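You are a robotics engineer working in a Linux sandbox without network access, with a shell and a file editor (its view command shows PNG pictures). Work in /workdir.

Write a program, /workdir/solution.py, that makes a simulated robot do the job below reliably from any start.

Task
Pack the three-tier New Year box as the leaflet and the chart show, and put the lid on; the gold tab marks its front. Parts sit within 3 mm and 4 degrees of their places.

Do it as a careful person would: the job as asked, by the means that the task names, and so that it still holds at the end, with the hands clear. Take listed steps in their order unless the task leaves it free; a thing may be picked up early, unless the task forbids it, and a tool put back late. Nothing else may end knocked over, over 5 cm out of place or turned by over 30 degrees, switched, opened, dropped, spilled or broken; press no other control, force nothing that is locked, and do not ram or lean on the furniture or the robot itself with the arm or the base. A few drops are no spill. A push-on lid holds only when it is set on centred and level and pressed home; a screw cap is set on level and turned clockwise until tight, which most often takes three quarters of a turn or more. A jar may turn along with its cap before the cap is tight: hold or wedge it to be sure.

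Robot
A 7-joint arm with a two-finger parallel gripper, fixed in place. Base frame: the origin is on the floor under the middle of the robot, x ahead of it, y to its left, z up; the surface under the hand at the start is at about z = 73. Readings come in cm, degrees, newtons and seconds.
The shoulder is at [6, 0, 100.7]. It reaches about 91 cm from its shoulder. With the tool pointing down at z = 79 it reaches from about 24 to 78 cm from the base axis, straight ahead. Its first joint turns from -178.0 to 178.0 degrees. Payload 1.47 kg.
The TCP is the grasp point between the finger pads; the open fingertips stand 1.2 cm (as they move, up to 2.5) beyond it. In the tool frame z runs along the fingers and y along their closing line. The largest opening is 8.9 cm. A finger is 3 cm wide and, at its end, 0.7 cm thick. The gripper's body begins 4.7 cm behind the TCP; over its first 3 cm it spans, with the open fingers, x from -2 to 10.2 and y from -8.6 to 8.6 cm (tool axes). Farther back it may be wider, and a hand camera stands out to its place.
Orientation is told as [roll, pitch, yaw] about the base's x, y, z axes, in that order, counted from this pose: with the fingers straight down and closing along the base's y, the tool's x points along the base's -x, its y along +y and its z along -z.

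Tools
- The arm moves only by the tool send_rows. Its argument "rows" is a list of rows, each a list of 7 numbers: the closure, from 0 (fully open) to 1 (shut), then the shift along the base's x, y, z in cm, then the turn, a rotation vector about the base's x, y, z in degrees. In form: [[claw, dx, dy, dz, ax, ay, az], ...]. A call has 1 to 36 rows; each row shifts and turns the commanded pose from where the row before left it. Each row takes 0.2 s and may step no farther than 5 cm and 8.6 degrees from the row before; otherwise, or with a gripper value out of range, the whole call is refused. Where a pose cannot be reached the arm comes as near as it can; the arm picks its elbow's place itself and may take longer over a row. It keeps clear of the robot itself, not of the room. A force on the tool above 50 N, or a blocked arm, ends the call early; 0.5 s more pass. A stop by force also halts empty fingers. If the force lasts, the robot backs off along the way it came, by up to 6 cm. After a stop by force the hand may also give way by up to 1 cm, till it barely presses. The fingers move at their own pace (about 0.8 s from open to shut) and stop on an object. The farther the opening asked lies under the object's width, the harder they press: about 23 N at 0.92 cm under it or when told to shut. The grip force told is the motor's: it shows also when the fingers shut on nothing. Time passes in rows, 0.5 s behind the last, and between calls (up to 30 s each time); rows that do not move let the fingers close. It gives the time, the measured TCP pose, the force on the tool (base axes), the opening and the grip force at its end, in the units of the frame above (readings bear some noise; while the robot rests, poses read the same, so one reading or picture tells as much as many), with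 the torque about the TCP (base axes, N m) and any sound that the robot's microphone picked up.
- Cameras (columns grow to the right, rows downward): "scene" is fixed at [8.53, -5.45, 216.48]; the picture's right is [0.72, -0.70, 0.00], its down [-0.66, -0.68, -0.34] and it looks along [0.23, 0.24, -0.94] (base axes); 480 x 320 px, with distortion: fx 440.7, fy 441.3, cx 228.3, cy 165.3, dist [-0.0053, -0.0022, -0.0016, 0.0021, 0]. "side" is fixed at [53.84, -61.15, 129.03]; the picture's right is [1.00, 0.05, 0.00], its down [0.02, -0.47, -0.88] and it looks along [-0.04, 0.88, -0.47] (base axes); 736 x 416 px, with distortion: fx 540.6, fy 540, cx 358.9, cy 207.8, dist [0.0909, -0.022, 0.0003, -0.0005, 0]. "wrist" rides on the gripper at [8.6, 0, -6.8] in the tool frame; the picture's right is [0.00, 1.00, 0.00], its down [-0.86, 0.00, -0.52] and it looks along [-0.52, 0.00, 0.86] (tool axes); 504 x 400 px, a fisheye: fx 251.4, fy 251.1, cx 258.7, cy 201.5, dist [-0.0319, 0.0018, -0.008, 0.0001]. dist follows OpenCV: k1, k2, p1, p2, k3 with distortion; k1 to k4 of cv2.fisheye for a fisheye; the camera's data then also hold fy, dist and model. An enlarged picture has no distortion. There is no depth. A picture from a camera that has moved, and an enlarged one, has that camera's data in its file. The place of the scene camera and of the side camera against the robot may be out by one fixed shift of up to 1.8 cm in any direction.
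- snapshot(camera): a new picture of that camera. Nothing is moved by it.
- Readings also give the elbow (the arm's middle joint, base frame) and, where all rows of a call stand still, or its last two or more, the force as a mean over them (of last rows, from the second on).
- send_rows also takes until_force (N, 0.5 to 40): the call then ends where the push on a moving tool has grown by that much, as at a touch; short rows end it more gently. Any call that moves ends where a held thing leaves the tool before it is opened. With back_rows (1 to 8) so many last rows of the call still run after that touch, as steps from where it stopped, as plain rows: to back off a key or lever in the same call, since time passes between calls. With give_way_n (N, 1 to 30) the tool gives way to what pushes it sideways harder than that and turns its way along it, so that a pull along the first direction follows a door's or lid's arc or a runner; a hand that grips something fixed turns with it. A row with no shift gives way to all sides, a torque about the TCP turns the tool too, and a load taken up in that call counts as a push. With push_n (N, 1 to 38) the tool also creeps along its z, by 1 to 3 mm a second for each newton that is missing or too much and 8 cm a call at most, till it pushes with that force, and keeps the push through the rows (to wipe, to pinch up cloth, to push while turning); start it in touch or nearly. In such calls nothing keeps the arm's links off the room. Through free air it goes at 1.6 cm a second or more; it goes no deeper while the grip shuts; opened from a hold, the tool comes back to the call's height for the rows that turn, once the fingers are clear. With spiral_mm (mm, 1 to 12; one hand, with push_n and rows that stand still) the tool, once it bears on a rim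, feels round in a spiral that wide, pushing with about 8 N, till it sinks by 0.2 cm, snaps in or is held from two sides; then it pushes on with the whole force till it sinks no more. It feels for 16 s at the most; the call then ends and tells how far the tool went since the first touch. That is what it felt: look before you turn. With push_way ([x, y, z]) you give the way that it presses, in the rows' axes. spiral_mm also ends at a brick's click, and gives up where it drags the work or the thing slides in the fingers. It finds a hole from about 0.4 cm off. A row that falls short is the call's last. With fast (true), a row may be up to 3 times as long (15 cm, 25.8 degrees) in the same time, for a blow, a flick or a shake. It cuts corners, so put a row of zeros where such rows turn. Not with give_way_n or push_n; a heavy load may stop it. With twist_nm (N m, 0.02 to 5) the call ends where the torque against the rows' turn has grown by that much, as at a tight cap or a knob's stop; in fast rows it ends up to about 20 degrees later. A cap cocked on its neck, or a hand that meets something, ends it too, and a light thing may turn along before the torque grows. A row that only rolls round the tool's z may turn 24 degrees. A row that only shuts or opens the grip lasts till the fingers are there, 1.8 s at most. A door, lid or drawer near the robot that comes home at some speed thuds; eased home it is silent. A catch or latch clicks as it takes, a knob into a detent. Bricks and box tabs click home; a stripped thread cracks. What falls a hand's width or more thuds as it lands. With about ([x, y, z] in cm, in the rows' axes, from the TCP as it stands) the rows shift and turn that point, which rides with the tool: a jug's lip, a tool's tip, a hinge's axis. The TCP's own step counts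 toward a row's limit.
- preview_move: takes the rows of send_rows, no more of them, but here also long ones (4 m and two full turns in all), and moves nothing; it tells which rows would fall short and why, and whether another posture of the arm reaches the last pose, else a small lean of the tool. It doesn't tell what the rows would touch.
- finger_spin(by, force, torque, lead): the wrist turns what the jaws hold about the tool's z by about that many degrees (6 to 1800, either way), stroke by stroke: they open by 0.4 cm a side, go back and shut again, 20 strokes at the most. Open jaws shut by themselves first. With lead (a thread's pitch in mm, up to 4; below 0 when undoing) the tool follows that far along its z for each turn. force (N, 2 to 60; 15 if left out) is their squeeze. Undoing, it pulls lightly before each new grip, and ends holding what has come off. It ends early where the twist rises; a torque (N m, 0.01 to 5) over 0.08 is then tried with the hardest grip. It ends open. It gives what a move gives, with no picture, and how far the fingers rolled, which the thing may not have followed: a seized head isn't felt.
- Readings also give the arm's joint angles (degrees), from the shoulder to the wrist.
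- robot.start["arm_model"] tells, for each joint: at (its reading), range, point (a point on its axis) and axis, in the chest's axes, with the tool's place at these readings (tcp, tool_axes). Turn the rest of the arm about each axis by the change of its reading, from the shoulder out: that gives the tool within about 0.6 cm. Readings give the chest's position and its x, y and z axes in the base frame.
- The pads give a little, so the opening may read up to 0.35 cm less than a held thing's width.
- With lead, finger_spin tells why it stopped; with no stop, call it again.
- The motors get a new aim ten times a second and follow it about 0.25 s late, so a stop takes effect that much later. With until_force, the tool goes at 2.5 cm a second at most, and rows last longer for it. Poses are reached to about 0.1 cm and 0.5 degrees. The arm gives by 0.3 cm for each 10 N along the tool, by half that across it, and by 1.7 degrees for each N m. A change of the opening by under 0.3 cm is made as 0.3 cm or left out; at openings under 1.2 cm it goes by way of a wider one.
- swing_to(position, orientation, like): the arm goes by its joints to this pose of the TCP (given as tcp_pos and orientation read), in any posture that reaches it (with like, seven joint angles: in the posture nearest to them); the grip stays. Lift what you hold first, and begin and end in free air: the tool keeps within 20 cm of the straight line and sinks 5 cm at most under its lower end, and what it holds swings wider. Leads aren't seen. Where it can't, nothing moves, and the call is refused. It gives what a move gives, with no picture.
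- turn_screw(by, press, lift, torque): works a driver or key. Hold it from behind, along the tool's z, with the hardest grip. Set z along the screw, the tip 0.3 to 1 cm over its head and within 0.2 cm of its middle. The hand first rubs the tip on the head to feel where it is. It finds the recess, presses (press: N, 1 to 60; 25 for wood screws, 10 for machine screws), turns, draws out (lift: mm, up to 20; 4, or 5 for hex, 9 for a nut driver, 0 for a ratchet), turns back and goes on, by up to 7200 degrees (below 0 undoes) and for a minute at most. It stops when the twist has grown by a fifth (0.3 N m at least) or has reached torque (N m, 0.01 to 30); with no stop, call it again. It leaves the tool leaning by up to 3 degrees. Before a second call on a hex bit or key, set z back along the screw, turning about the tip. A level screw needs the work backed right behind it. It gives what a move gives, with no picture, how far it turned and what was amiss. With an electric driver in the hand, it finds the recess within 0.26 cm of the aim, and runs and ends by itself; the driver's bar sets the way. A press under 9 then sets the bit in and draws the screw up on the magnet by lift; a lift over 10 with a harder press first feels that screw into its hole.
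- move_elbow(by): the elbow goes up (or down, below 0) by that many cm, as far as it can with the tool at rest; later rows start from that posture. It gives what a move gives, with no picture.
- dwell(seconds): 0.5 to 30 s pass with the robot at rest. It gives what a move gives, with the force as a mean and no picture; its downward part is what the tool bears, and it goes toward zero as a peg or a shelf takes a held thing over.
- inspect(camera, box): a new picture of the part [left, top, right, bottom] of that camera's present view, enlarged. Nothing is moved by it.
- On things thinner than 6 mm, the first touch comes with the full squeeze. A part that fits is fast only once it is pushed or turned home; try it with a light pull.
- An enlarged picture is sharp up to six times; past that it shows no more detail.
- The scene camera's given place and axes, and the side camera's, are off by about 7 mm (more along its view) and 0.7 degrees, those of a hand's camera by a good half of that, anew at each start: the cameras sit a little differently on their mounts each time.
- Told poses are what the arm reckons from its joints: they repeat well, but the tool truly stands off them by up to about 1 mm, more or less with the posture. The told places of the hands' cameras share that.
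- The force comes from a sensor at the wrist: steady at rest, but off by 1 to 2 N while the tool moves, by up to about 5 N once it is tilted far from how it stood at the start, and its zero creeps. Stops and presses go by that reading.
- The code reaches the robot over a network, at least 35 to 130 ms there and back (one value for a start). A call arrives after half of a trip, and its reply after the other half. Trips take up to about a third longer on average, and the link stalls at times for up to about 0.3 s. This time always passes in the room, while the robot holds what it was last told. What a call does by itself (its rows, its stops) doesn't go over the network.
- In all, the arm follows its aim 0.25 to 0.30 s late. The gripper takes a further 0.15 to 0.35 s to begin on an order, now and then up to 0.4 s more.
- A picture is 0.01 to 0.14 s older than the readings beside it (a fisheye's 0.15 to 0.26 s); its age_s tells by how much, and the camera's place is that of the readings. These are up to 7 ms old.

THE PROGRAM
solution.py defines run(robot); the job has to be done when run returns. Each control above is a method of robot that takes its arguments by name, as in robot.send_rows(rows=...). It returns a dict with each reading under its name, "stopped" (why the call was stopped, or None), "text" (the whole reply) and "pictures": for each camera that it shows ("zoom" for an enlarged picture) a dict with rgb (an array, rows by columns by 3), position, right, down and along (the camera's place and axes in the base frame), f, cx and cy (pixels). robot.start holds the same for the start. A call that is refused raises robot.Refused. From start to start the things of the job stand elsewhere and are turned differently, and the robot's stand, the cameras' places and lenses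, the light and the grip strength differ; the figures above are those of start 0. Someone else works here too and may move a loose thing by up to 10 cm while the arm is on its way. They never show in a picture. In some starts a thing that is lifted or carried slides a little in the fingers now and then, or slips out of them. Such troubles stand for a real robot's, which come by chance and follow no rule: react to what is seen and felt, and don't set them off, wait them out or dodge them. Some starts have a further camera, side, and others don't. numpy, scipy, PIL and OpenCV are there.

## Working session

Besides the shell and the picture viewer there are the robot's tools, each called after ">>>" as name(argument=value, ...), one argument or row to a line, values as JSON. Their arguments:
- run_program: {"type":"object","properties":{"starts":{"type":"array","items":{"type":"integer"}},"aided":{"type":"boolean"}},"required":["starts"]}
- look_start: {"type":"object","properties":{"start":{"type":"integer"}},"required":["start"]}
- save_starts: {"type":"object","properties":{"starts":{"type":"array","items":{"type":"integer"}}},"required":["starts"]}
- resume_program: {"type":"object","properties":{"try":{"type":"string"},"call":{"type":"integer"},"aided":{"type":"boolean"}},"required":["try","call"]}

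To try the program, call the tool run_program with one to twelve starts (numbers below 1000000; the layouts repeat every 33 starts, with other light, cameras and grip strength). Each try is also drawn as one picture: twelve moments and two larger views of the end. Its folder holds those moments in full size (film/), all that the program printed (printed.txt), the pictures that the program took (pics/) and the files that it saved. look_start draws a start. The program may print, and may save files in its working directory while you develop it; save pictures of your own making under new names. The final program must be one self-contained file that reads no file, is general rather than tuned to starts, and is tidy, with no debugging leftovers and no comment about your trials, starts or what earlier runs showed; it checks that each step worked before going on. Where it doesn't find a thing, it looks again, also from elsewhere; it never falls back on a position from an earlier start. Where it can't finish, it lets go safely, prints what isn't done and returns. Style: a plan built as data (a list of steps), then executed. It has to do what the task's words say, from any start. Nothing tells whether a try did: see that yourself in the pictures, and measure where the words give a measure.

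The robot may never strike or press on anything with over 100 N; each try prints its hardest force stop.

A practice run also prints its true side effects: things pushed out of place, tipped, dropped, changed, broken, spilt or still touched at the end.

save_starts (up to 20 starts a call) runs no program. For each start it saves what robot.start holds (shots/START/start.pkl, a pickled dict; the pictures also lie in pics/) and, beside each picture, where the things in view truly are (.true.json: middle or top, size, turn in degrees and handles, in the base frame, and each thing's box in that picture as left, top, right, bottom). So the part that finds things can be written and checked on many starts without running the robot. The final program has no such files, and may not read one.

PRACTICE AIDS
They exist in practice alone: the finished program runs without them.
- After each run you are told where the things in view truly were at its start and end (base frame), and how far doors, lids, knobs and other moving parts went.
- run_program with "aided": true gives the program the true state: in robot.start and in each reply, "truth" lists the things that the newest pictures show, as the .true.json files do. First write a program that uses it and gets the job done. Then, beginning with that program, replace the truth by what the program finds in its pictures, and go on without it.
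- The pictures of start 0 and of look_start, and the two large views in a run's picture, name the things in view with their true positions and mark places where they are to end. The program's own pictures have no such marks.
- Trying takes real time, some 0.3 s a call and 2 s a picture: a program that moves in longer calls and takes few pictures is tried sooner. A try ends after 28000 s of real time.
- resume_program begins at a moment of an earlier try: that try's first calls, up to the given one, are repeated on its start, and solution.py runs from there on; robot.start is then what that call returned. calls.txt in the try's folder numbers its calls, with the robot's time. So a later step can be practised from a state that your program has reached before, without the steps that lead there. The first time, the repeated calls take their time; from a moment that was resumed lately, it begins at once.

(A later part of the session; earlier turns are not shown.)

```bash
cd /workdir && cat src/35_edges.py src/40_parts.py
```

```text
# ---------------------------------------------------------------- fitting edges

RED, PALE, GOLD = (1.0, -1.0, 0.0), (0.3, 0.5, 0.2), (0.5, 0.5, -1.0)


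@dataclass
class Edge:
    """Points of an edge; the colour mix `rising` grows along `across`, or any colour changes there if it is None."""
    points: np.ndarray
    along: np.ndarray
    across: np.ndarray
    rising: tuple = None


def straight(start, end, across, rising, spacing=0.35):
    count = max(3, round(np.linalg.norm(np.subtract(end, start)) / spacing))
    along = np.subtract(end, start) / np.linalg.norm(np.subtract(end, start))
    return Edge(np.linspace(start, end, count), np.tile(along, (count, 1)), np.tile(across, (count, 1)), rising)


def circle(radius, height, rising, angles=np.arange(0, 360, 6)):
    out = np.array([toward(angle) for angle in angles])
    return Edge(out * radius + UP * height, np.cross(UP, out), -out, rising)


def square(half, height, rising, inward=True):
    sides = [(toward(angle), toward(angle + 90)) for angle in (0, 90, 180, 270)]
    return [straight(out * half + UP * height - side * (half - 0.4), out * half + UP * height + side * (half - 0.4),
                     -out if inward else out, rising) for out, side in sides]


def silhouette(eye, middles, radii, bearings, rising):
    """For each ball, the point of its outline that lies toward a bearing."""
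    rays = (eye - middles) / np.linalg.norm(eye - middles, axis=1, keepdims=True)
    along = np.cross(rays, [toward(angle) for angle in bearings])
    along /= np.linalg.norm(along, axis=1, keepdims=True)
    out = np.cross(along, rays)
    return Edge(middles + out * radii[:, None], along, -out, rising)


@dataclass
class Marks:
    """Where one view shows the edge points of a part."""
    view: View
    points: np.ndarray
    pixels: np.ndarray
    normals: np.ndarray
    spread: np.ndarray
    looked_for: int

    def misses(self, pose):
        return ((self.view.project(carry(pose, self.points)) - self.pixels) * self.normals).sum(1) / self.spread


def trace(view, pose, edge, reach, slack):
    """Looks across an edge, up to reach each way, for the step in the picture."""
    points = carry(pose, edge.points)
    pixels = view.project(points)
    along, across = (view.project(points + 0.02 * way @ pose[:3, :3].T) - pixels for way in (edge.along, edge.across))
    along /= np.maximum(np.linalg.norm(along, axis=1, keepdims=True), 1e-9)
    normals = along[:, ::-1] * [1, -1]
    normals *= np.where((normals * across).sum(1) < 0, -1, 1)[:, None]
    scale = view.focus[0] / np.linalg.norm(points - view.eye, axis=1)
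    span = np.maximum(reach * scale, 2.0)
    steps = np.arange(-math.ceil(span.max()) - 4, math.ceil(span.max()) + 4.1, 0.5)
    lines = pixels[:, None] + normals[:, None] * steps[:, None]
    sideways = along[:, None] * np.clip(0.06 * scale, 0.7, 3.0)[:, None, None]
    colours = np.mean([view.read(lines + sideways * k, view.rgb) for k in (-1, -0.5, 0, 0.5, 1)], axis=0)
    change = 2 * ndimage.gaussian_filter1d(colours, 1.8, axis=1, order=1, mode="nearest")
    change = np.linalg.norm(change, axis=-1) / 1.7 if edge.rising is None else change @ edge.rising
    peaks = (change > np.roll(change, 1, 1)) & (change >= np.roll(change, -1, 1)) & (np.abs(steps) <= span[:, None])
    best = np.where(peaks, change * np.exp(-0.5 * (steps / span[:, None]) ** 2), 0).argmax(1).clip(1, len(steps) - 2)
    rows = np.arange(len(points))
    before, peak, after = (change[rows, best + k] for k in (-1, 0, 1))
    offset = steps[best] + 0.25 * (after - before) / np.maximum(2 * peak - before - after, 1e-6)
    found = pixels + normals * offset[:, None]
    clear = view.clear.astype(np.float32)
    shown = view.read(pixels[None], clear)[0] > 0.99
    good = shown & peaks[rows, best] & (peak > 1.5) & (view.read(found[None], clear)[0] > 0.99)
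    spread = np.hypot(0.3 + 2.0 / np.maximum(peak, 1.5), slack * scale)
    return edge.points[good], found[good], normals[good], spread[good], int(shown.sum())


def marks(view, part, pose, reach):
    eye = carry(np.linalg.inv(pose), view.eye)
    *columns, looked_for = zip(*(trace(view, pose, edge, reach, part.slack) for edge in part.edges(eye)))
    return Marks(view, *(np.concatenate(column) for column in columns), sum(looked_for))


def softened(misses, scale):
    """Residuals whose squares sum to a loss that lets outliers go."""
    return np.sign(misses) * scale * np.sqrt(np.log1p((misses / scale) ** 2))


def fit(part, views, guess, freedom, reaches=(0.6, 0.3, 0.15, 0.08)):
    """The pose near a guess at which the part's edges lie on the pictures, and the share of them that do.

    freedom tells how far the guess may be out, in shift and turn along its own axes."""
    freedom = np.asarray(freedom, float)
    free, step = freedom > 0, np.zeros(6)

    def posed(values):
        step[free] = values * freedom[free]
        return nudged(guess, step)

    values = np.zeros(free.sum())
    for reach in reaches:
        found = [marks(view, part, posed(values), reach) for view in views]
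        values = least_squares(
            lambda v: np.concatenate([softened(m.misses(posed(v)), 1.0 + 8 * reach) for m in found] + [3 * v]),
            values, max_nfev=12).x
    pose = posed(values)
    return pose, sum((np.abs(m.misses(pose)) < 2).sum() for m in found) / max(30, sum(m.looked_for for m in found))


def calibrate(camera, part, views):
    """Finds the camera's true seat, and with it the place of a level part whose height is known."""
    guess, values = part.pose, np.zeros(9)
    slack = np.array([2.0, 2.0, 5.0, 0.4, 0.4, 0.4, 0.6, 0.6, 0.6])

    def misses(trial, found, scale):
        x, y, yaw, *error = trial * slack
        camera.error, part.pose = np.array(error), nudged(guess, [x, y, 0, 0, 0, yaw])
        return np.concatenate([softened(m.misses(part.pose), scale) for m in found] + [3 * trial])

    for reach in (0.9, 0.5, 0.25, 0.12, 0.08):
        found = [marks(view, part, part.pose, reach) for view in views]
        values = least_squares(misses, values, args=(found, 1.0 + 8 * reach), max_nfev=15).x
        misses(values, found, 1.0)
    return sum((np.abs(m.misses(part.pose)) < 2).sum() for m in found) / max(30, sum(m.looked_for for m in found))
# ---------------------------------------------------------------- the parts

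PAD = 1.6


@dataclass
class Grip:
    """A hand pose in a part's axes, with the opening to come in with."""
    hand: np.ndarray
    opening: float
    cost: float = 0.0


def pinch(point, width, deep, pitch=0.0, heading=0.0):
    """The hand pose whose pads, shut to width, reach deep under a point; pitch swings the fingertips toward heading."""
    rise = PAD * (math.cos(math.radians(pitch)) + abs(math.sin(math.radians(pitch)))) - deep
    pad = frame(np.add(point, UP * rise), turn(UP * heading) @ turn(lean_toward(0, pitch)))
    return pad @ hand_at(UP * (fingertip(width) - PAD), 0)


class Part:
    """A thing of the job. Its origin is the middle of its top rim, edge or face."""
    blocks = ()                         # its body, as opposite corners
    period = 360                        # the turn after which it looks the same
    level = TABLE                       # the height at which a survey looks for it
    yaws = (0,)                         # the turns in which a survey looks for it
    freedom = (0.4, 0.4, 0.3, 1, 1, 3)  # how far a first guess of its pose may be out
    slack = 0.012                       # how far its edges may lie off their model
    sure = 0.6                          # the support from which a measurement counts
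    grips = ()                          # grips for packing it
    rough_grips = ()                    # grips that only do for bringing it to a better place
    step_back = 0.0                     # how far behind the grip the last look is taken from
    width = parting = 0.0               # the opening that holds it, and the one that lets it go in the box
    play = None                         # how it may shift and turn in the fingers, if that can be seen
    aside = 0.0                         # how far off it is held so as not to hide the box
    slant = frame()                     # its pose when let go, from its place in the box
    seat = 0.0                          # its height over the rim of the tier that takes it
    leeway = 0.35                       # how high over that it may be felt to stop
    press = 0.0                         # the push that sends it home
    tolerance = (0.3, 0.3, 0.25)        # how far off its place it may be seen

    def __init__(self, name, pose=None):
        self.name, self.pose = name, pose

    @property
    def position(self):
        return self.pose[:3, 3]

    def hull(self, margin=0.0, pose=None):
        points = np.concatenate([corners(*block) for block in self.blocks])
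        return carry(self.pose if pose is None else pose, corners(points.min(0) - margin, points.max(0) + margin))

    def distance_to(self, points):
        """How far points lie from its footprint."""
        half = np.abs(self.hull(pose=frame())).max(0)[:2]
        return np.linalg.norm(np.maximum(np.abs(carry(np.linalg.inv(self.pose), points)[..., :2]) - half, 0), axis=-1)

    def matched(self, views, plane, reach, yaws):
        """The score and pose of its stencil's best match on a plane, within reach of the plane's middle."""
        sheet = Sheet(plane, reach + 11, 0.12)
        layers = self.layers(sheet.laid_out(views), sheet.cell)
        return sheet.best_places(layers, self.stencil, yaws, sheet.distance_from(plane[:3, 3]) <= reach)[0]

    def measure(self, views, reach=3.0):
        """Its pose within reach of where it was, and how well the views bear that out (0 to 1)."""
        return fit(self, views, self.matched(views, self.pose, reach, range(-12, 13, 3))[1], self.freedom)

    def refine(self, view):
        """Like measure, where its pose is nearly known."""
        return fit(self, [view], self.pose, self.freedom)


class Tier(Part):
    blocks = [((-7.8, 7.3, -5.8), (7.8, 7.8, 0)), ((-7.8, -7.8, -5.8), (7.8, -7.3, 0)),
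              ((7.3, -7.8, -5.8), (7.8, 7.8, 0)), ((-7.8, -7.8, -5.8), (-7.3, 7.8, 0))]
    period, level, yaws = 90, TABLE + 5.8, range(0, 90, 4)
    grips = [Grip(pinch((0, y, 0), 0.5, 1.55), 2.4) for y in (7.55, -7.55)]
    width, parting, play = 0.5, 1.6, (0.2, 0.2, 0.4, 2, 1.5, 1)
    aside, seat, press = 3.3, 5.2, 6.0

    @staticmethod
    def layers(logs, cell):
        return [np.clip((redness(logs) - 0.35) / 0.4, 0, 1)]

    @staticmethod
    def stencil(x, y):
        out = np.maximum(abs(x), abs(y))
        return [mean_over((out > 5.5) & (out < 7.2)) - mean_over((out > 7.5) & (out < 8.7))]

    def edges(self, eye):
        return square(7.31, 0, RED)


class BottomTier(Tier):
    """The footed tier; y points from the gold tab to the back."""
    blocks = Tier.blocks + [((-8.8, -9.6, -7.0), (8.8, 8.8, -5.9))]
    level = TABLE + 7.0

    def face_front(self, views):
        """Turns its axes to the gold tab. Tells by how much that side outshines the others."""
        x, y = np.meshgrid(np.linspace(-6, 6, 61), np.linspace(-8.9, -8.35, 5))
        sides, shine = [turned(self.pose, yaw) for yaw in (0, 90, 180, 270)], []
        for side in sides:
            view = min(views, key=lambda view: carry(np.linalg.inv(side), view.eye)[1])
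            gold = yellowness(view.logs(carry(side, np.stack([x, y, 0 * x - 6.1], -1))))
            shine.append(np.median(gold[abs(x) < 2.6]) - np.median(gold[abs(x) > 3.6]))
        self.pose = sides[int(np.argmax(shine))]
        return max(shine) - sorted(shine)[-2]


class Lid(Part):
    blocks = [((-7.8, -7.8, -1.15), (7.8, 7.8, 0)), ((-1.1, -1.1, 0), (1.1, 1.1, 2.05))]
    period, level, yaws = 90, TABLE + 1.15, range(0, 90, 5)
    grips = [Grip(pinch((0, 0, 2.05), 2.25, 1.55, pitch), 4.5, abs(pitch) / 15) for pitch in (0, 12, 20, 28, 36, -12, -20)]
    width, parting, play = 2.25, 4.0, (0.3, 0.2, 0.4, 1.5, 2, 2)
    aside, seat, press = 3.3, 0.55, 12.0

    @staticmethod
    def layers(logs, cell):
        return [np.minimum(yellowness(logs), 1.0) + 0.3 * logs[..., 1]]

    @staticmethod
    def stencil(x, y):
        out, radius = np.maximum(abs(x), abs(y)), np.hypot(x, y)
        return [0.6 * mean_over((radius > 1.5) & (radius < 2.8)) - 0.5 * mean_over((radius > 3.4) & (radius < 5))
                + 0.4 * mean_over((out > 8.1) & (out < 9)) - 0.5 * mean_over((out > 6) & (out < 7.5))]

    def edges(self, eye):
        outline = square(7.8, 0, None, inward=False)
        for edge in outline:
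            if edge.across[0] @ eye > 7.8:
                edge.points[:, 2] = -0.55
        return outline + [circle(3.0, 0.03, GOLD)]


class Divider(Part):
    """A long divider with its notch up; x runs along it."""
    half = 7.2
    blocks = [((-half, -0.2, -3.6), (half, 0.2, 0))]
    period, freedom = 180, (0.2, 0.3, 0.15, 0, 0, 2)
    grips = [Grip(pinch((-1.5, 0, 0), 0.4, 1.5), 1.5)]
    width, parting, play = 0.4, 1.4, (0.08, 0.1, 0.4, 0, 0.5, 0.5)
    seat, leeway, press, tolerance = -1.3, 0.9, 6.0, (0.8, 0.25, 0.8)

    def edges(self, eye):
        """The sides of its top, and those ends whose face does not show."""
        half = self.half
        sides = [straight((0.4 - half, y, 0), (half - 0.4, y, 0), (0, -5 * y, 0), PALE, half / 18) for y in (0.2, -0.2)]
        return sides + [straight((end * half, -0.08, 0), (end * half, 0.08, 0), (-end, 0, 0), PALE, 0.02)
                        for end in (1, -1) if end * eye[0] < half + 0.3]


class CrossDivider(Divider):
    """A long divider with its notch down. It is held where the fingers clear the one that it crosses."""
    grips = [Grip(pinch((-2.2, 0, 0), 0.4, 1.5), 1.5)]


class ShortDivider(Divider):
    """The short divider; its notch is underneath, at x = 3.2."""
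    half = 4.0
    blocks = [((-half, -0.2, -3.6), (half, 0.2, 0))]
    period, step_back = 360, 4.5
    grips = [Grip(pinch((-1.0, 0, 0), 0.4, 1.5), 1.5), Grip(pinch((0.9, 0, 0), 0.4, 1.5, heading=180), 1.5)]


class Rack(Part):
    """The rack with its dividers; y points from the short one to the hindmost."""
    blocks = [((-7.3, -9.0, -4.4), (7.3, 9.0, -2.4))]
    level, yaws, freedom = TABLE + 4.4, range(0, 360, 3), (0.4, 0.4, 0, 0, 0, 3)
    slots = [("first lower divider", Divider, 7.5), ("second lower divider", Divider, 4.5), ("third lower divider", Divider, 1.5),
             ("first crossing divider", CrossDivider, -1.5), ("second crossing divider", CrossDivider, -4.5),
             ("short divider", ShortDivider, -7.5)]

    @staticmethod
    def layers(logs, cell):
        return [logs[..., 1]]

    @staticmethod
    def stencil(x, y):
        span, off = (abs(x) < np.where(y < -6, 3.8, 7)) & (abs(y) < 9), abs(y % 3 - 1.5)
        return [mean_over(span & (off < 0.25)) - mean_over(span & (off > 0.6))]

    def measure(self, views, reach=1.2):
        yaws = [half_turn + yaw for half_turn in (0, 180) for yaw in (-3, -1.5, 0, 1.5, 3)]
        return fit(self, views, self.matched(views, self.pose, reach, yaws)[1], self.freedom, (0.4, 0.2, 0.1))

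    def dividers(self):
        return [kind(name, self.pose @ frame((0, y, 0))) for name, kind, y in self.slots]

    def edges(self, eye):
        return [Edge(edge.points + (0, y, 0), edge.along, edge.across, edge.rising)
                for name, kind, y in self.slots for edge in kind(name).edges(eye)]


class Cup(Part):
    blocks = [((-2.2, -1.2, -2.65), (2.2, 1.2, 1.0)), ((-1.2, -2.2, -2.65), (1.2, 2.2, 1.0))]
    period, level, freedom, sure = 15, TABLE + 3.1, (0.5, 0.5, 0.6, 15, 15, 0), 0.5
    grips = [Grip(pinch((0, 0, 0), 4.55, 1.6), opening, cost) for opening, cost in ((7.0, 0.0), (5.8, 1.0))]
    rough_grips = [Grip(pinch((0, 0, 0), 4.55, 1.6, pitch), 7.0, abs(pitch) / 15) for pitch in (0, 12, 24, 34, 42, 50, -12, -24)]
    width, parting, seat, leeway, tolerance = 4.55, 5.0, -2.25, 1.5, (0.3, 0.3, 0.5)
    # Tones of the food and of the rim against the wood round them, and the weight of each tone.
    foods = {"taro": (-0.19, 0.02, -0.02, -0.80, -0.34, -0.75), "carrot": (-0.55, 0.59, 0.37, -0.40, -0.58, 0.17),
             "lotus root": (0.18, -0.11, -0.19, -0.90, 0.15, -0.07), "kelp roll": (-1.06, -0.16, 0.06, -0.06, -0.01, 0.59),
             "black bean": (-1.44, 0.00, -0.22, 0.22, -0.12, -0.25), "chestnut": (-0.04, 0.07, 1.06, -0.80, 0.16, -0.79),
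             "green bean": (-0.20, -0.51, 0.58, -0.09, 0.18, -0.38), "salmon roe": (-1.07, 0.84, 0.27, -0.17, -0.87, -0.31),
             "fish cake": (-0.43, 0.44, -0.52, -0.36, -0.17, -0.36), "egg roll": (-0.63, 0.36, 0.48, -0.41, 0.42, 0.52)}
    weights = np.float32([0.5, 1.0, 1.0, 0.25, 0.7, 0.6])

    @classmethod
    def layers(cls, logs, cell):
        radius = Sheet(frame(), 5.0, cell).distance_from(UP)
        around = mean_over((radius > 3.2) & (radius < 5))
        seen = np.dstack([filtered(tones(logs), mean_over(ring) - around) for ring in (radius < 1.4, abs(radius - 2.08) < 0.23)])
        blurred = np.float32(list(cls.foods.values())) * np.float32([0.8] * 3 + [0.45] * 3)
        return slopes(logs, cell, 0.2) + [np.min([np.linalg.norm((seen - food) * cls.weights, axis=-1) for food in blurred], axis=0)]

    @staticmethod
    def stencil(x, y):
        radius, angle = np.hypot(x, y), 2 * np.arctan2(y, x)
        ring = mean_over((radius > 1.6) & (radius < 2.7))
        return [0.2 * mean_over(radius < 1.5) - 0.4 * mean_over((radius > 3.2) & (radius < 5)),
                ring * np.cos(angle), ring * np.sin(angle), -0.7 * (radius == 0)]

    @staticmethod
    def rim_stencil(x, y):
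        radius, angle = np.hypot(x, y), 2 * np.arctan2(y, x)
        ring = mean_over(np.exp(-((radius - 2.3) / 0.06) ** 2) + 0.7 * np.exp(-((radius - 2.1) / 0.06) ** 2))
        return [ring * np.cos(angle), ring * np.sin(angle)]

    def edges(self, eye):
        return [circle(2.3, 0, None), circle(2.1, 0, None)]

    def matched(self, views, plane, reach, yaws=(0,)):
        sheet = Sheet(plane, reach + 2.5, 0.06)
        layers = np.mean([slopes(sheet.laid_out([view]), sheet.cell, 0.05)[1:] for view in views], axis=0)
        return sheet.best_places(layers, self.rim_stencil, yaws, sheet.distance_from(plane[:3, 3]) <= reach)[0]

    def on_planes(self, views, planes, reach, freedom):
        score, guess = max((self.matched(views, plane, reach) for plane in planes), key=lambda match: match[0])
        pose, support = fit(self, views, guess, freedom, (0.09, 0.07, 0.05))
        return pose, min(score, support + 0.2)

    def measure(self, views, reach=2.2):
        """A cup stands on the table, on the board or aslant on the board's edge."""
        leans = [(2.65, (0, 0, 0)), (3.65, (0, 0, 0))]
        leans += [(3.25, toward(360 * k / count) * tilt) for tilt, count in ((14, 8), (24, 12)) for k in range(count)]
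        planes = [frame((*self.position[:2], TABLE + height), turn(lean)) for height, lean in leans]
        return self.on_planes(views, planes, reach, self.freedom)

    def refine(self, view):
        return self.on_planes([view], [self.pose], 1.4, (0.5, 0.5, 0.2, 0, 0, 0))

    def unlikeness(self, view):
        """How far its colours lie from those of each food; a printed dot is like none."""
        def ring(inner, outer, height):
            points = [[toward(angle) * radius + UP * height for angle in range(0, 360, 6)] for radius in np.linspace(inner, outer, 7)]
            return view.logs(carry(self.pose, points)).reshape(-1, 3)

        food, rim, wood = ring(0.5, 1.4, 0.8), ring(2.13, 2.27, 0), tones(ring(3.6, 4.4, -2))
        wood = np.median(wood[wood[:, 0] >= np.median(wood[:, 0])], axis=0)
        seen = np.r_[np.median(tones(food), axis=0) - wood, np.median(tones(rim), axis=0) - wood]
        plain = food.std(0).mean() < 0.09
        return {name: 9.0 if plain else float(np.linalg.norm((seen - known) * self.weights)) for name, known in self.foods.items()}


class Tray(Part):
    """The prawn tray. There is no room for fingers beside it in the box, so it is held by one end and
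    stood on the other."""
    blocks = [((-5.8, -2.3, -2.0), (5.8, 2.3, 0)), ((-5.2, -1.6, 0), (5.2, 1.6, 1.7))]
    period, level, yaws = 180, TABLE + 3.2, range(0, 180, 6)
    freedom, slack, sure = (0.5, 0.5, 0.6, 10, 6, 4), 0.035, 0.6
    grips = [Grip(pinch((-4.3, 0, 0), 4.6, 1.55, 20), 6.8)]
    rough_grips = [Grip(pinch((0, 0, 0), 4.6, 1.1, pitch), 7.0, abs(pitch) / 15) for pitch in (0, 15, 30, 45, -15)]
    width, parting, play = 4.6, 5.0, (0.3, 0.1, 0.4, 0, 4, 0.5)
    slide = 0.5  # how far it runs on as its high end comes down
    slant = frame((5.7 - slide, 0, -2.0), turn((0, 20, 0))) @ frame((-5.7, 0, 2.0))
    seat, leeway, tolerance = -2.9, 1.0, (0.3, 0.3, 0.5)
    # Middle and radius of the segments of one prawn, from head to tail; the other lies the other way round.
    segments = np.array([(-4.4 + 8.8 * k, 0.69 + 0.53 * math.sin(math.pi * k), 0.84 - 0.44 * k, 0.79 - 0.41 * k)
                         for k in np.linspace(0, 1, 8)])

    @staticmethod
    def layers(logs, cell):
        return [np.clip(redness(logs), 0.1, 0.7), slopes(logs, cell, 0.2)[0]]

    @classmethod
    def stencil(cls, x, y):
        out = np.maximum(abs(x) - 5.7, abs(y) - 2.2)
        prawns = np.any([np.hypot((side * x - a) / 0.85, (side * y - b) / radius) < 1
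                         for a, b, _, radius in cls.segments for side in (1, -1)], axis=0)
        return [mean_over(prawns) - mean_over(~prawns & (out < 0.8)), 0.5 * (mean_over(out < -0.5) - mean_over((out > 1.5) & (out < 4)))]

    def edges(self, eye):
        balls = [(*segment, angle - 1.8 * segment[0]) for segment in self.segments for angle in (90, -90)]
        balls += [(-4.49, 0.66, 0.84, 0.74, angle) for angle in range(120, 241, 20)]
        balls += [(4.95, 0.54, 0.4, 0.25, angle) for angle in (-30, 0, 30)]
        balls = np.r_[balls, np.multiply(balls, (-1, -1, 1, 1, 1)) + (0, 0, 0, 0, 180)]
        sides = [straight((-5.2, y, -0.1), (5.2, y, -0.1), (0, -y / 2.25, 0), None, 0.7) for y in (2.25, -2.25) if eye[1] / y < 1]
        return [silhouette(eye, balls[:, :3], balls[:, 3], balls[:, 4], RED)] + sides

    def measure(self, views, reach=3.0):
        """It lies on the table, on the board or aslant on the board's edge."""
        planes = [frame((*self.position[:2], TABLE + height), yaw=yaw_of(self.pose)) for height in (2.6, 3.1, 3.6)]
        prawns = max((self.matched(views, plane, reach, range(-15, 16, 3)) for plane in planes), key=lambda match: match[0])[1]
        guesses = [nudged(prawns, [0, 0, 0, roll, 0, 0]) @ frame(-0.6 * UP) for roll in (0, 14, -14)]
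        guesses = [fit(self, views, guess, (0.5, 0.5, 0.5, 4, 6, 4), (0.5, 0.3))[0] for guess in guesses]
        return max((fit(self, views, guess, self.freedom, (0.25, 0.15, 0.1)) for guess in guesses), key=lambda found: found[1])

    def refine(self, view):
        return fit(self, [view], self.pose, (0.4, 0.4, 0.2, 0, 0, 2), (0.4, 0.25, 0.15, 0.1))
```

```bash
cd /workdir && cat src/50_room.py src/60_hand.py src/70_finder.py
```

```text
# ---------------------------------------------------------------- room for the hand

HAND_BLOCKS = [((-3.8, -5.5, -16.0), (3.8, 5.5, -6.5)),
               ((7.0, -1.8, -10.5), (11.5, 1.8, -5.6)),
               ((3.0, -1.0, -14.0), (8.0, 1.0, -8.5)),
               ((-6.5, -3.0, -14.0), (0.0, 3.0, -9.0)),
               ((-5.0, -5.0, -30.0), (5.0, 5.0, -16.0))]
PAPER_LEAN = 29.0


def hand_blocks(gap):
    return finger_blocks(gap) + HAND_BLOCKS


def hand_corners(hand, gap):
    return carry(hand, np.concatenate([corners(*block) for block in hand_blocks(gap)]))


def reachable(hand, spare=0.8):
    """Whether the arm gets to a hand pose with some stretch and wrist roll to spare."""
    angle, radius, _, roll = polar(hand)[:4]
    along = hand[:3, 2]
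    outward = toward(angle) - along * (toward(angle) @ along)
    wrist = hand[:3, 3] - 24.7 * along - 7.6 * outward / np.linalg.norm(outward)
    return 13.0 < np.linalg.norm(wrist - SHOULDER) < 64.9 - spare and radius > 20.0 and abs(roll) < 150


def within_reach(hand):
    """The pose, drawn in toward the shoulder if it is too far out."""
    while not reachable(hand, 0.3) and apart(hand[:3, 3], SHOULDER) > 50 and abs(polar(hand)[3]) < 150:
        hand = shifted(hand, -toward(azimuth(hand[:3, 3])) * 0.25)
    return hand


def overlook(angle, radius):
    """A hand pose high over the table whose camera looks down near a place given from the shoulder."""
    return from_polar(np.r_[angle, np.clip(radius - 3, 34, 60), 108, 0, lean_toward(0, 26)])


def over(position):
    return overlook(azimuth(position), apart(position, SHOULDER))


class Scene:
    """The parts as they were last seen, and the room that they leave."""

    def __init__(self):
        self.parts = {}
        self.packed = []
        self.papers = []
        self.spread = []
        self.blocked = []

    @property
    def top_tier(self):
        return [part for part in self.packed if isinstance(part, Tier)][-1]

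    def others(self, part):
        return [other for other in self.parts.values() if other is not part and other.pose is not None]

    def height(self, without=None):
        return max([BottomTier.level] + [part.hull()[:, 2].max() for part in self.others(without)])

    def move_box(self, pose):
        """Takes a new pose of the top tier; all that is packed goes along."""
        change = pose @ np.linalg.inv(self.top_tier.pose)
        for part in self.packed:
            part.pose = change @ part.pose

    def place_papers(self, back):
        """The leaflet and the chart lean back behind the hindmost parts, roughly across a direction."""
        for angle in (back - 8, back + 8):
            foot = max((part.hull() @ toward(angle)).max() for part in self.parts.values()) + 1.5
            normal = turn(lean_toward(angle, -PAPER_LEAN)) @ toward(angle)
            self.papers.append((normal, normal @ (toward(angle) * foot + UP * TABLE)))

    def in_papers(self, points):
        """How deep some points reach into the space where the papers may stand."""
        return max([0.0] + [(points @ normal).max() - offset for normal, offset in self.papers])

    def obstacles(self, without, box_height=None):
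        """Points all over the other parts; with box_height, as they will be once the box has grown to that."""
        points = [carry(part.pose, skin(part.blocks)) for part in self.others(without)]
        if box_height:
            tier = self.top_tier
            points.append(carry(tier.pose, skin([((-7.8, -7.8, 0), (7.8, 7.8, box_height - tier.position[2]))])))
        return np.concatenate(points)

    def cost(self, hand, opening, obstacles):
        """How awkward a hand pose is; infinite where it can't be had."""
        body = hand_corners(hand, opening)
        if not reachable(hand) or body[:, 2].min() < TABLE + 0.15:
            return math.inf
        local, room = carry(np.linalg.inv(hand), obstacles), 1.2
        local = local[(np.abs(local[:, 1]) < 10) & (local[:, 2] < 4) & (np.abs(local[:, 0] - 2.5) < 10.5)]
        for low, high in hand_blocks(opening):
            beyond = np.abs(local - np.add(low, high) / 2) - np.abs(np.subtract(high, low)) / 2
            room = np.linalg.norm(np.maximum(beyond, 0), axis=1).min(initial=room)
        failures = sum(apart(hand[:3, 3], old[:3, 3]) < 2 and abs(hand[:3, 1] @ old[:3, 1]) > 0.85 for old in self.blocked)
        return math.inf if room < 0.2 else 2 * (1.2 - room) + self.in_papers(body) + (polar(hand)[3] / 100) ** 2 + 3 * failures

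    def ways_to_grip(self, part, grips, obstacles, pose=None):
        """Cost, grip and the part's pose as that grip takes it, for all that can be had, best first."""
        stances = [turned(part.pose if pose is None else pose, yaw) for yaw in range(0, 360, part.period)]
        ways = [(grip.cost + self.cost(stance @ grip.hand, grip.opening, obstacles), grip, stance)
                for grip in grips for stance in stances]
        return sorted((way for way in ways if way[0] < math.inf), key=lambda way: way[0])
# ---------------------------------------------------------------- moving about


class Hand:
    """Takes the hand, and what it holds, about the scene."""

    def __init__(self, robot, scene):
        self.robot, self.scene = robot, scene
        self.arm = Arm(robot)
        self.camera = Camera(robot, self.arm)
        self.held = self.in_hand = None

    @property
    def pose(self):
        return self.arm.pose

    def body(self, hand):
        """The corners of the hand and of what it holds, at a hand pose."""
        points = hand_corners(hand, self.arm.gap)
        return np.r_[points, self.held.hull(pose=hand @ self.in_hand)] if self.held else points

    def follow(self, poses, **options):
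        """Goes through the poses and keeps track of the held part. Tells whether it got through unstopped."""
        through = self.arm.follow(poses, **options)
        if self.held:
            self.held.pose = self.pose @ self.in_hand
            if abs(self.arm.gap - self.held.width) > 0.25:
                part, self.held = self.held, None
                raise Dropped(f"the {part.name} slipped out of the fingers")
        return through

    def go(self, poses):
        if not self.follow(poses):
            raise Trouble(f"the arm {self.arm.stopped}")
        if np.linalg.norm(self.pose[:3, 3] - poses[-1][:3, 3]) > 0.6:
            raise Trouble("the arm fell short of its goal")

    def slide(self, goal, pace=1.5):
        self.go(self.arm.line(goal, pace))

    def rise(self, by, pace=1.0):
        self.slide(within_reach(shifted(self.pose, UP * by)), pace)

    def lower(self, goal, pace, force):
        """Comes straight down on a goal until it is there or feels something. Tells how high over it it stopped."""
        start = raised(goal, self.pose[2, 3])
        self.follow([start] + self.arm.line(goal, pace, start), until_force=force)
        return self.pose[2, 3] - goal[2, 3]

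    def settle(self, goal, leeway, taps=8):
        """Lowers the held part to a goal, tapping round it if it stops short. Tells whether it got there."""
        for tap in range(taps):
            aim = shifted(goal, toward(137.5 * tap) * 0.045 * math.sqrt(tap) - UP * 0.5)
            if self.lower(aim, 0.2, 3.0) - 0.5 < leeway:
                return True
            self.rise(0.5, 0.5)
        return False

    def travel(self, goal):
        """Up, across and down to a hand pose."""
        if apart(goal[:3, 3], self.pose[:3, 3]) < 1.0 and angle_between(goal, self.pose) < 3:
            return self.slide(goal)
        hang = max(pose[2, 3] - self.body(pose)[:, 2].min() for pose in (self.pose, goal))
        height = self.scene.height(without=self.held) + hang + 2.5
        if not self.held and abs(self.arm.joints[2]) > 45:
            self.slide(within_reach(raised(self.pose, height)), 2.0)
            self.square_up()
        start, end = (within_reach(raised(pose, height)) for pose in (self.pose, goal))
        across = [self.off_papers(within_reach(pose)) for pose in self.arm.arc(end, 3.0 if self.held else 4.0, start)]
        self.go(self.arm.line(start, 2.0) + across + self.arm.line(goal, 2.0, end))

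    def off_papers(self, hand):
        depth = self.scene.in_papers(self.body(hand))
        return shifted(hand, -self.scene.papers[0][0] * (1, 1, 0) * depth) if depth else hand

    def square_up(self):
        try:
            self.arm.square_up()
        except self.robot.Refused:
            pass

    def look(self, pose, points=None):
        """A picture from a hand pose, enlarged round the points if there are any."""
        self.travel(pose)
        return self.camera.wide() if points is None else self.camera.close(points)

    def take(self, part, grip):
        """Picks a part up, after a last look from straight over the grip."""
        self.arm.set_opening(grip.opening)
        lookout = within_reach(backed(shifted(part.pose @ grip.hand, UP * 5), part.step_back))
        pose, support = part.refine(self.look(lookout, part.hull(1.2)))
        if support < part.sure:
            raise NotThere(f"the {part.name} is not where it was")
        part.pose, goal = pose, pose @ grip.hand
        if apart(goal[:3, 3], self.pose[:3, 3]) > 0.5:
            self.slide(within_reach(raised(goal, self.pose[2, 3])))
        if self.lower(goal, 0.35, 4.0) > 0.5:
            self.scene.blocked.append(goal)
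            raise Trouble(f"the fingers met something beside the {part.name}")
        self.arm.move_fingers(part.width - 0.7)
        if abs(self.arm.gap - part.width) > 0.25:
            raise Trouble(f"the fingers did not get hold of the {part.name}")
        self.held, self.in_hand = part, np.linalg.inv(self.pose) @ pose
        self.in_hand[1, 3] -= (self.in_hand @ grip.hand)[1, 3]
        self.rise(4.5, 0.75)

    def holding(self, pose):
        """The hand pose that puts the held part at a pose."""
        return pose @ np.linalg.inv(self.in_hand)

    def see_held(self, view):
        """Measures how the held part sits in the fingers."""
        part = self.held
        pose, support = fit(part, [view], part.pose, part.play)
        if support > 0.45:
            part.pose, self.in_hand = pose, np.linalg.inv(view.hand) @ pose

    def let_go(self, opening, height):
        """Opens and draws the fingertips up to a height."""
        self.held = None
        self.arm.move_fingers(opening)
        self.rise(max(1.0, height - self.body(self.pose)[:, 2].min()))
# ---------------------------------------------------------------- finding the parts


class Finder:
    """Looks for the parts and enters them in the scene."""

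    def __init__(self, hand):
        self.hand, self.scene = hand, hand.scene
        self.views, self.surveys = [], 0

    def survey(self):
        """Pictures of the whole table, from other places each time."""
        shift = (0, 9, -7)[self.surveys % 3]
        places = [(angle, 63) for angle in np.linspace(-45, 90, 7)] + [(angle, 41) for angle in np.linspace(90, -45, 6)]
        self.views = [self.hand.look(overlook(angle + shift, radius)) for angle, radius in places]
        self.surveys += 1
        return self.views

    def candidates(self, kind, views, count):
        """The likeliest poses of a kind of part, away from the parts that are known."""
        eyes = np.array([view.eye for view in views])
        middle = (eyes.min(0) + eyes.max(0)) / 2
        sheet = Sheet(frame((*middle[:2], kind.level)), np.ptp(eyes, axis=0).max() / 2 + 36, 0.25)
        allowed = np.any([sheet.distance_from(eye) < 32 for eye in eyes], axis=0) & (sheet.distance_from(SHOULDER) > 18)
        breadth = np.abs(kind("").hull(pose=frame())[:, :2]).min()
        for part in self.scene.others(None):
            allowed &= part.distance_to(sheet.points) > 0.7 * breadth
        layers = kind.layers(sheet.laid_out(views), sheet.cell)
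        return [pose for _, pose in sheet.best_places(layers, kind.stencil, kind.yaws, allowed, count, 1.7 * breadth)]

    def checked(self, kind, guesses):
        """Those of the guesses that a close look bears out, each as a part with the picture of it."""
        for guess in guesses:
            part = kind("", guess)
            view = self.hand.look(over(part.position), part.hull(1.5))
            part.pose, support = part.measure([view])
            if support >= kind.sure and all(other.distance_to(part.position) > 1 for other in self.scene.others(None)):
                yield part, view

    def find_box(self):
        """Finds the footed tier and its front, and calibrates the camera on it."""
        for _ in range(4):
            views, tiers = self.survey(), []
            for guess in self.candidates(Tier, views, 3):
                nearest = sorted(views, key=lambda view: apart(view.eye, guess[:3, 3]))[:3]
                tiers.append(fit(Tier(""), nearest, shifted(guess, UP * 0.4), (1, 1, 1.5, 0, 0, 5), (1.0, 0.6, 0.3, 0.2)))
            pose, _ = max(tiers, key=lambda tier: (tier[1] > 0.4, tier[0][2, 3]))
            box = BottomTier("bottom tier", frame((*pose[:2, 3], BottomTier.level), yaw=yaw_of(pose)))
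            views = [self.hand.look(pose, box.hull(1.5)) for pose in self.poses_round(box)]
            if calibrate(self.hand.camera, box, views) > 0.75 and box.face_front(views) > 0.3:
                self.scene.parts[box.name] = box
                self.scene.packed.append(box)
                return
            self.hand.camera.error = np.zeros(6)
        raise Trouble("the bottom tier with its gold tab was not found")

    @staticmethod
    def poses_round(box):
        """For each side of the box, a hand pose over its middle and one that shows that side's foot."""
        angle, poses = azimuth(box.position), []
        for roll in sorted(wrap(angle - yaw_of(box.pose) - side) for side in (0, 90, 180, 270)):
            heading = angle - np.clip(roll, -135, 135)
            outside = box.position + toward(angle - roll) * 13.5 - toward(heading) * 8.65
            poses += [hand_at(box.position + UP * 7, heading), hand_at(outside + UP * 15, heading)]
        return [within_reach(pose) for pose in poses]

    def find(self, parts, near=None):
        """Finds some parts, first round a place if one is given, then all over the table."""
        for part in parts:
            part.pose = None
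        for attempt in range(4):
            views = self.survey() if attempt else self.views if near is None else [self.hand.look(over(near))]
            for kind in (Tier, Lid, Rack, Tray, Cup):
                missing = [part for part in parts if type(part) is kind and part.pose is None]
                if missing and kind is Cup:
                    self.find_cups(missing, views)
                elif missing:
                    for part, (found, _) in zip(missing, self.checked(kind, self.candidates(kind, views, len(missing) + 2))):
                        part.pose = found.pose
            if all(part.pose is not None for part in parts):
                return
        raise Trouble("not found: " + ", ".join(part.name for part in parts if part.pose is None))

    def find_cups(self, missing, views):
        """Looks at likely places until the missing cups are among those seen. Others seen there have been moved."""
        loose = [part for part in self.scene.parts.values() if isinstance(part, Cup) and part not in self.scene.packed]
        poses, costs, pairs = [], [], []
        for cup, view in self.checked(Cup, self.candidates(Cup, views, len(missing) + 8)):
            if any(apart(cup.position, pose[:3, 3]) < 3 for pose in poses):
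                continue
            unlike = cup.unlikeness(view)
            poses.append(cup.pose)
            costs.append([min(unlike[part.name], 1.0) for part in loose])
            pairs = [(loose[column], poses[row], costs[row][column]) for row, column in zip(*linear_sum_assignment(costs))]
            if all(any(part is found and cost < 0.55 for found, _, cost in pairs) for part in missing):
                break
        for part, pose, cost in pairs:
            if cost < (0.75 if part in missing else 0.4):
                part.pose = pose

    def spare_places(self, part):
        """Level, empty places for a part, well within reach and among the other parts, so that they are on the table."""
        sheet = Sheet(frame((*SHOULDER[:2], TABLE + 0.5)), 72, 0.25)
        spread = np.concatenate([other.hull() for other in self.scene.parts.values()] + self.scene.spread)
        inside = np.zeros(sheet.points.shape[:2], np.uint8)
        cv2.fillConvexPoly(inside, cv2.convexHull(np.int32((spread[:, :2] - sheet.points[0, 0, :2]) / sheet.cell)), 1)
        half = np.abs(part.hull(pose=frame())).max(0)[:2]
        radius = sheet.distance_from(SHOULDER)
        allowed = (cv2.distanceTransform(inside, cv2.DIST_L2, 3) * sheet.cell > half.max()) & (radius > 34) & (radius < 62)
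        taken = np.any([other.distance_to(sheet.points) < 1.5 for other in self.scene.others(None)], axis=0)
        busy = np.maximum(slopes(sheet.laid_out(self.views), sheet.cell, 0.3)[0], taken)

        def footprint(x, y):
            return [-mean_over(np.hypot(np.maximum(abs(x) - half[0], 0), np.maximum(abs(y) - half[1], 0)) < 1.5)]

        places = sheet.best_places([busy], footprint, part.yaws, allowed, 15, 3.0)
        return [(-score, shifted(pose, UP * (TABLE - pose[2, 3] - part.hull(pose=frame())[:, 2].min()))) for score, pose in places]
```

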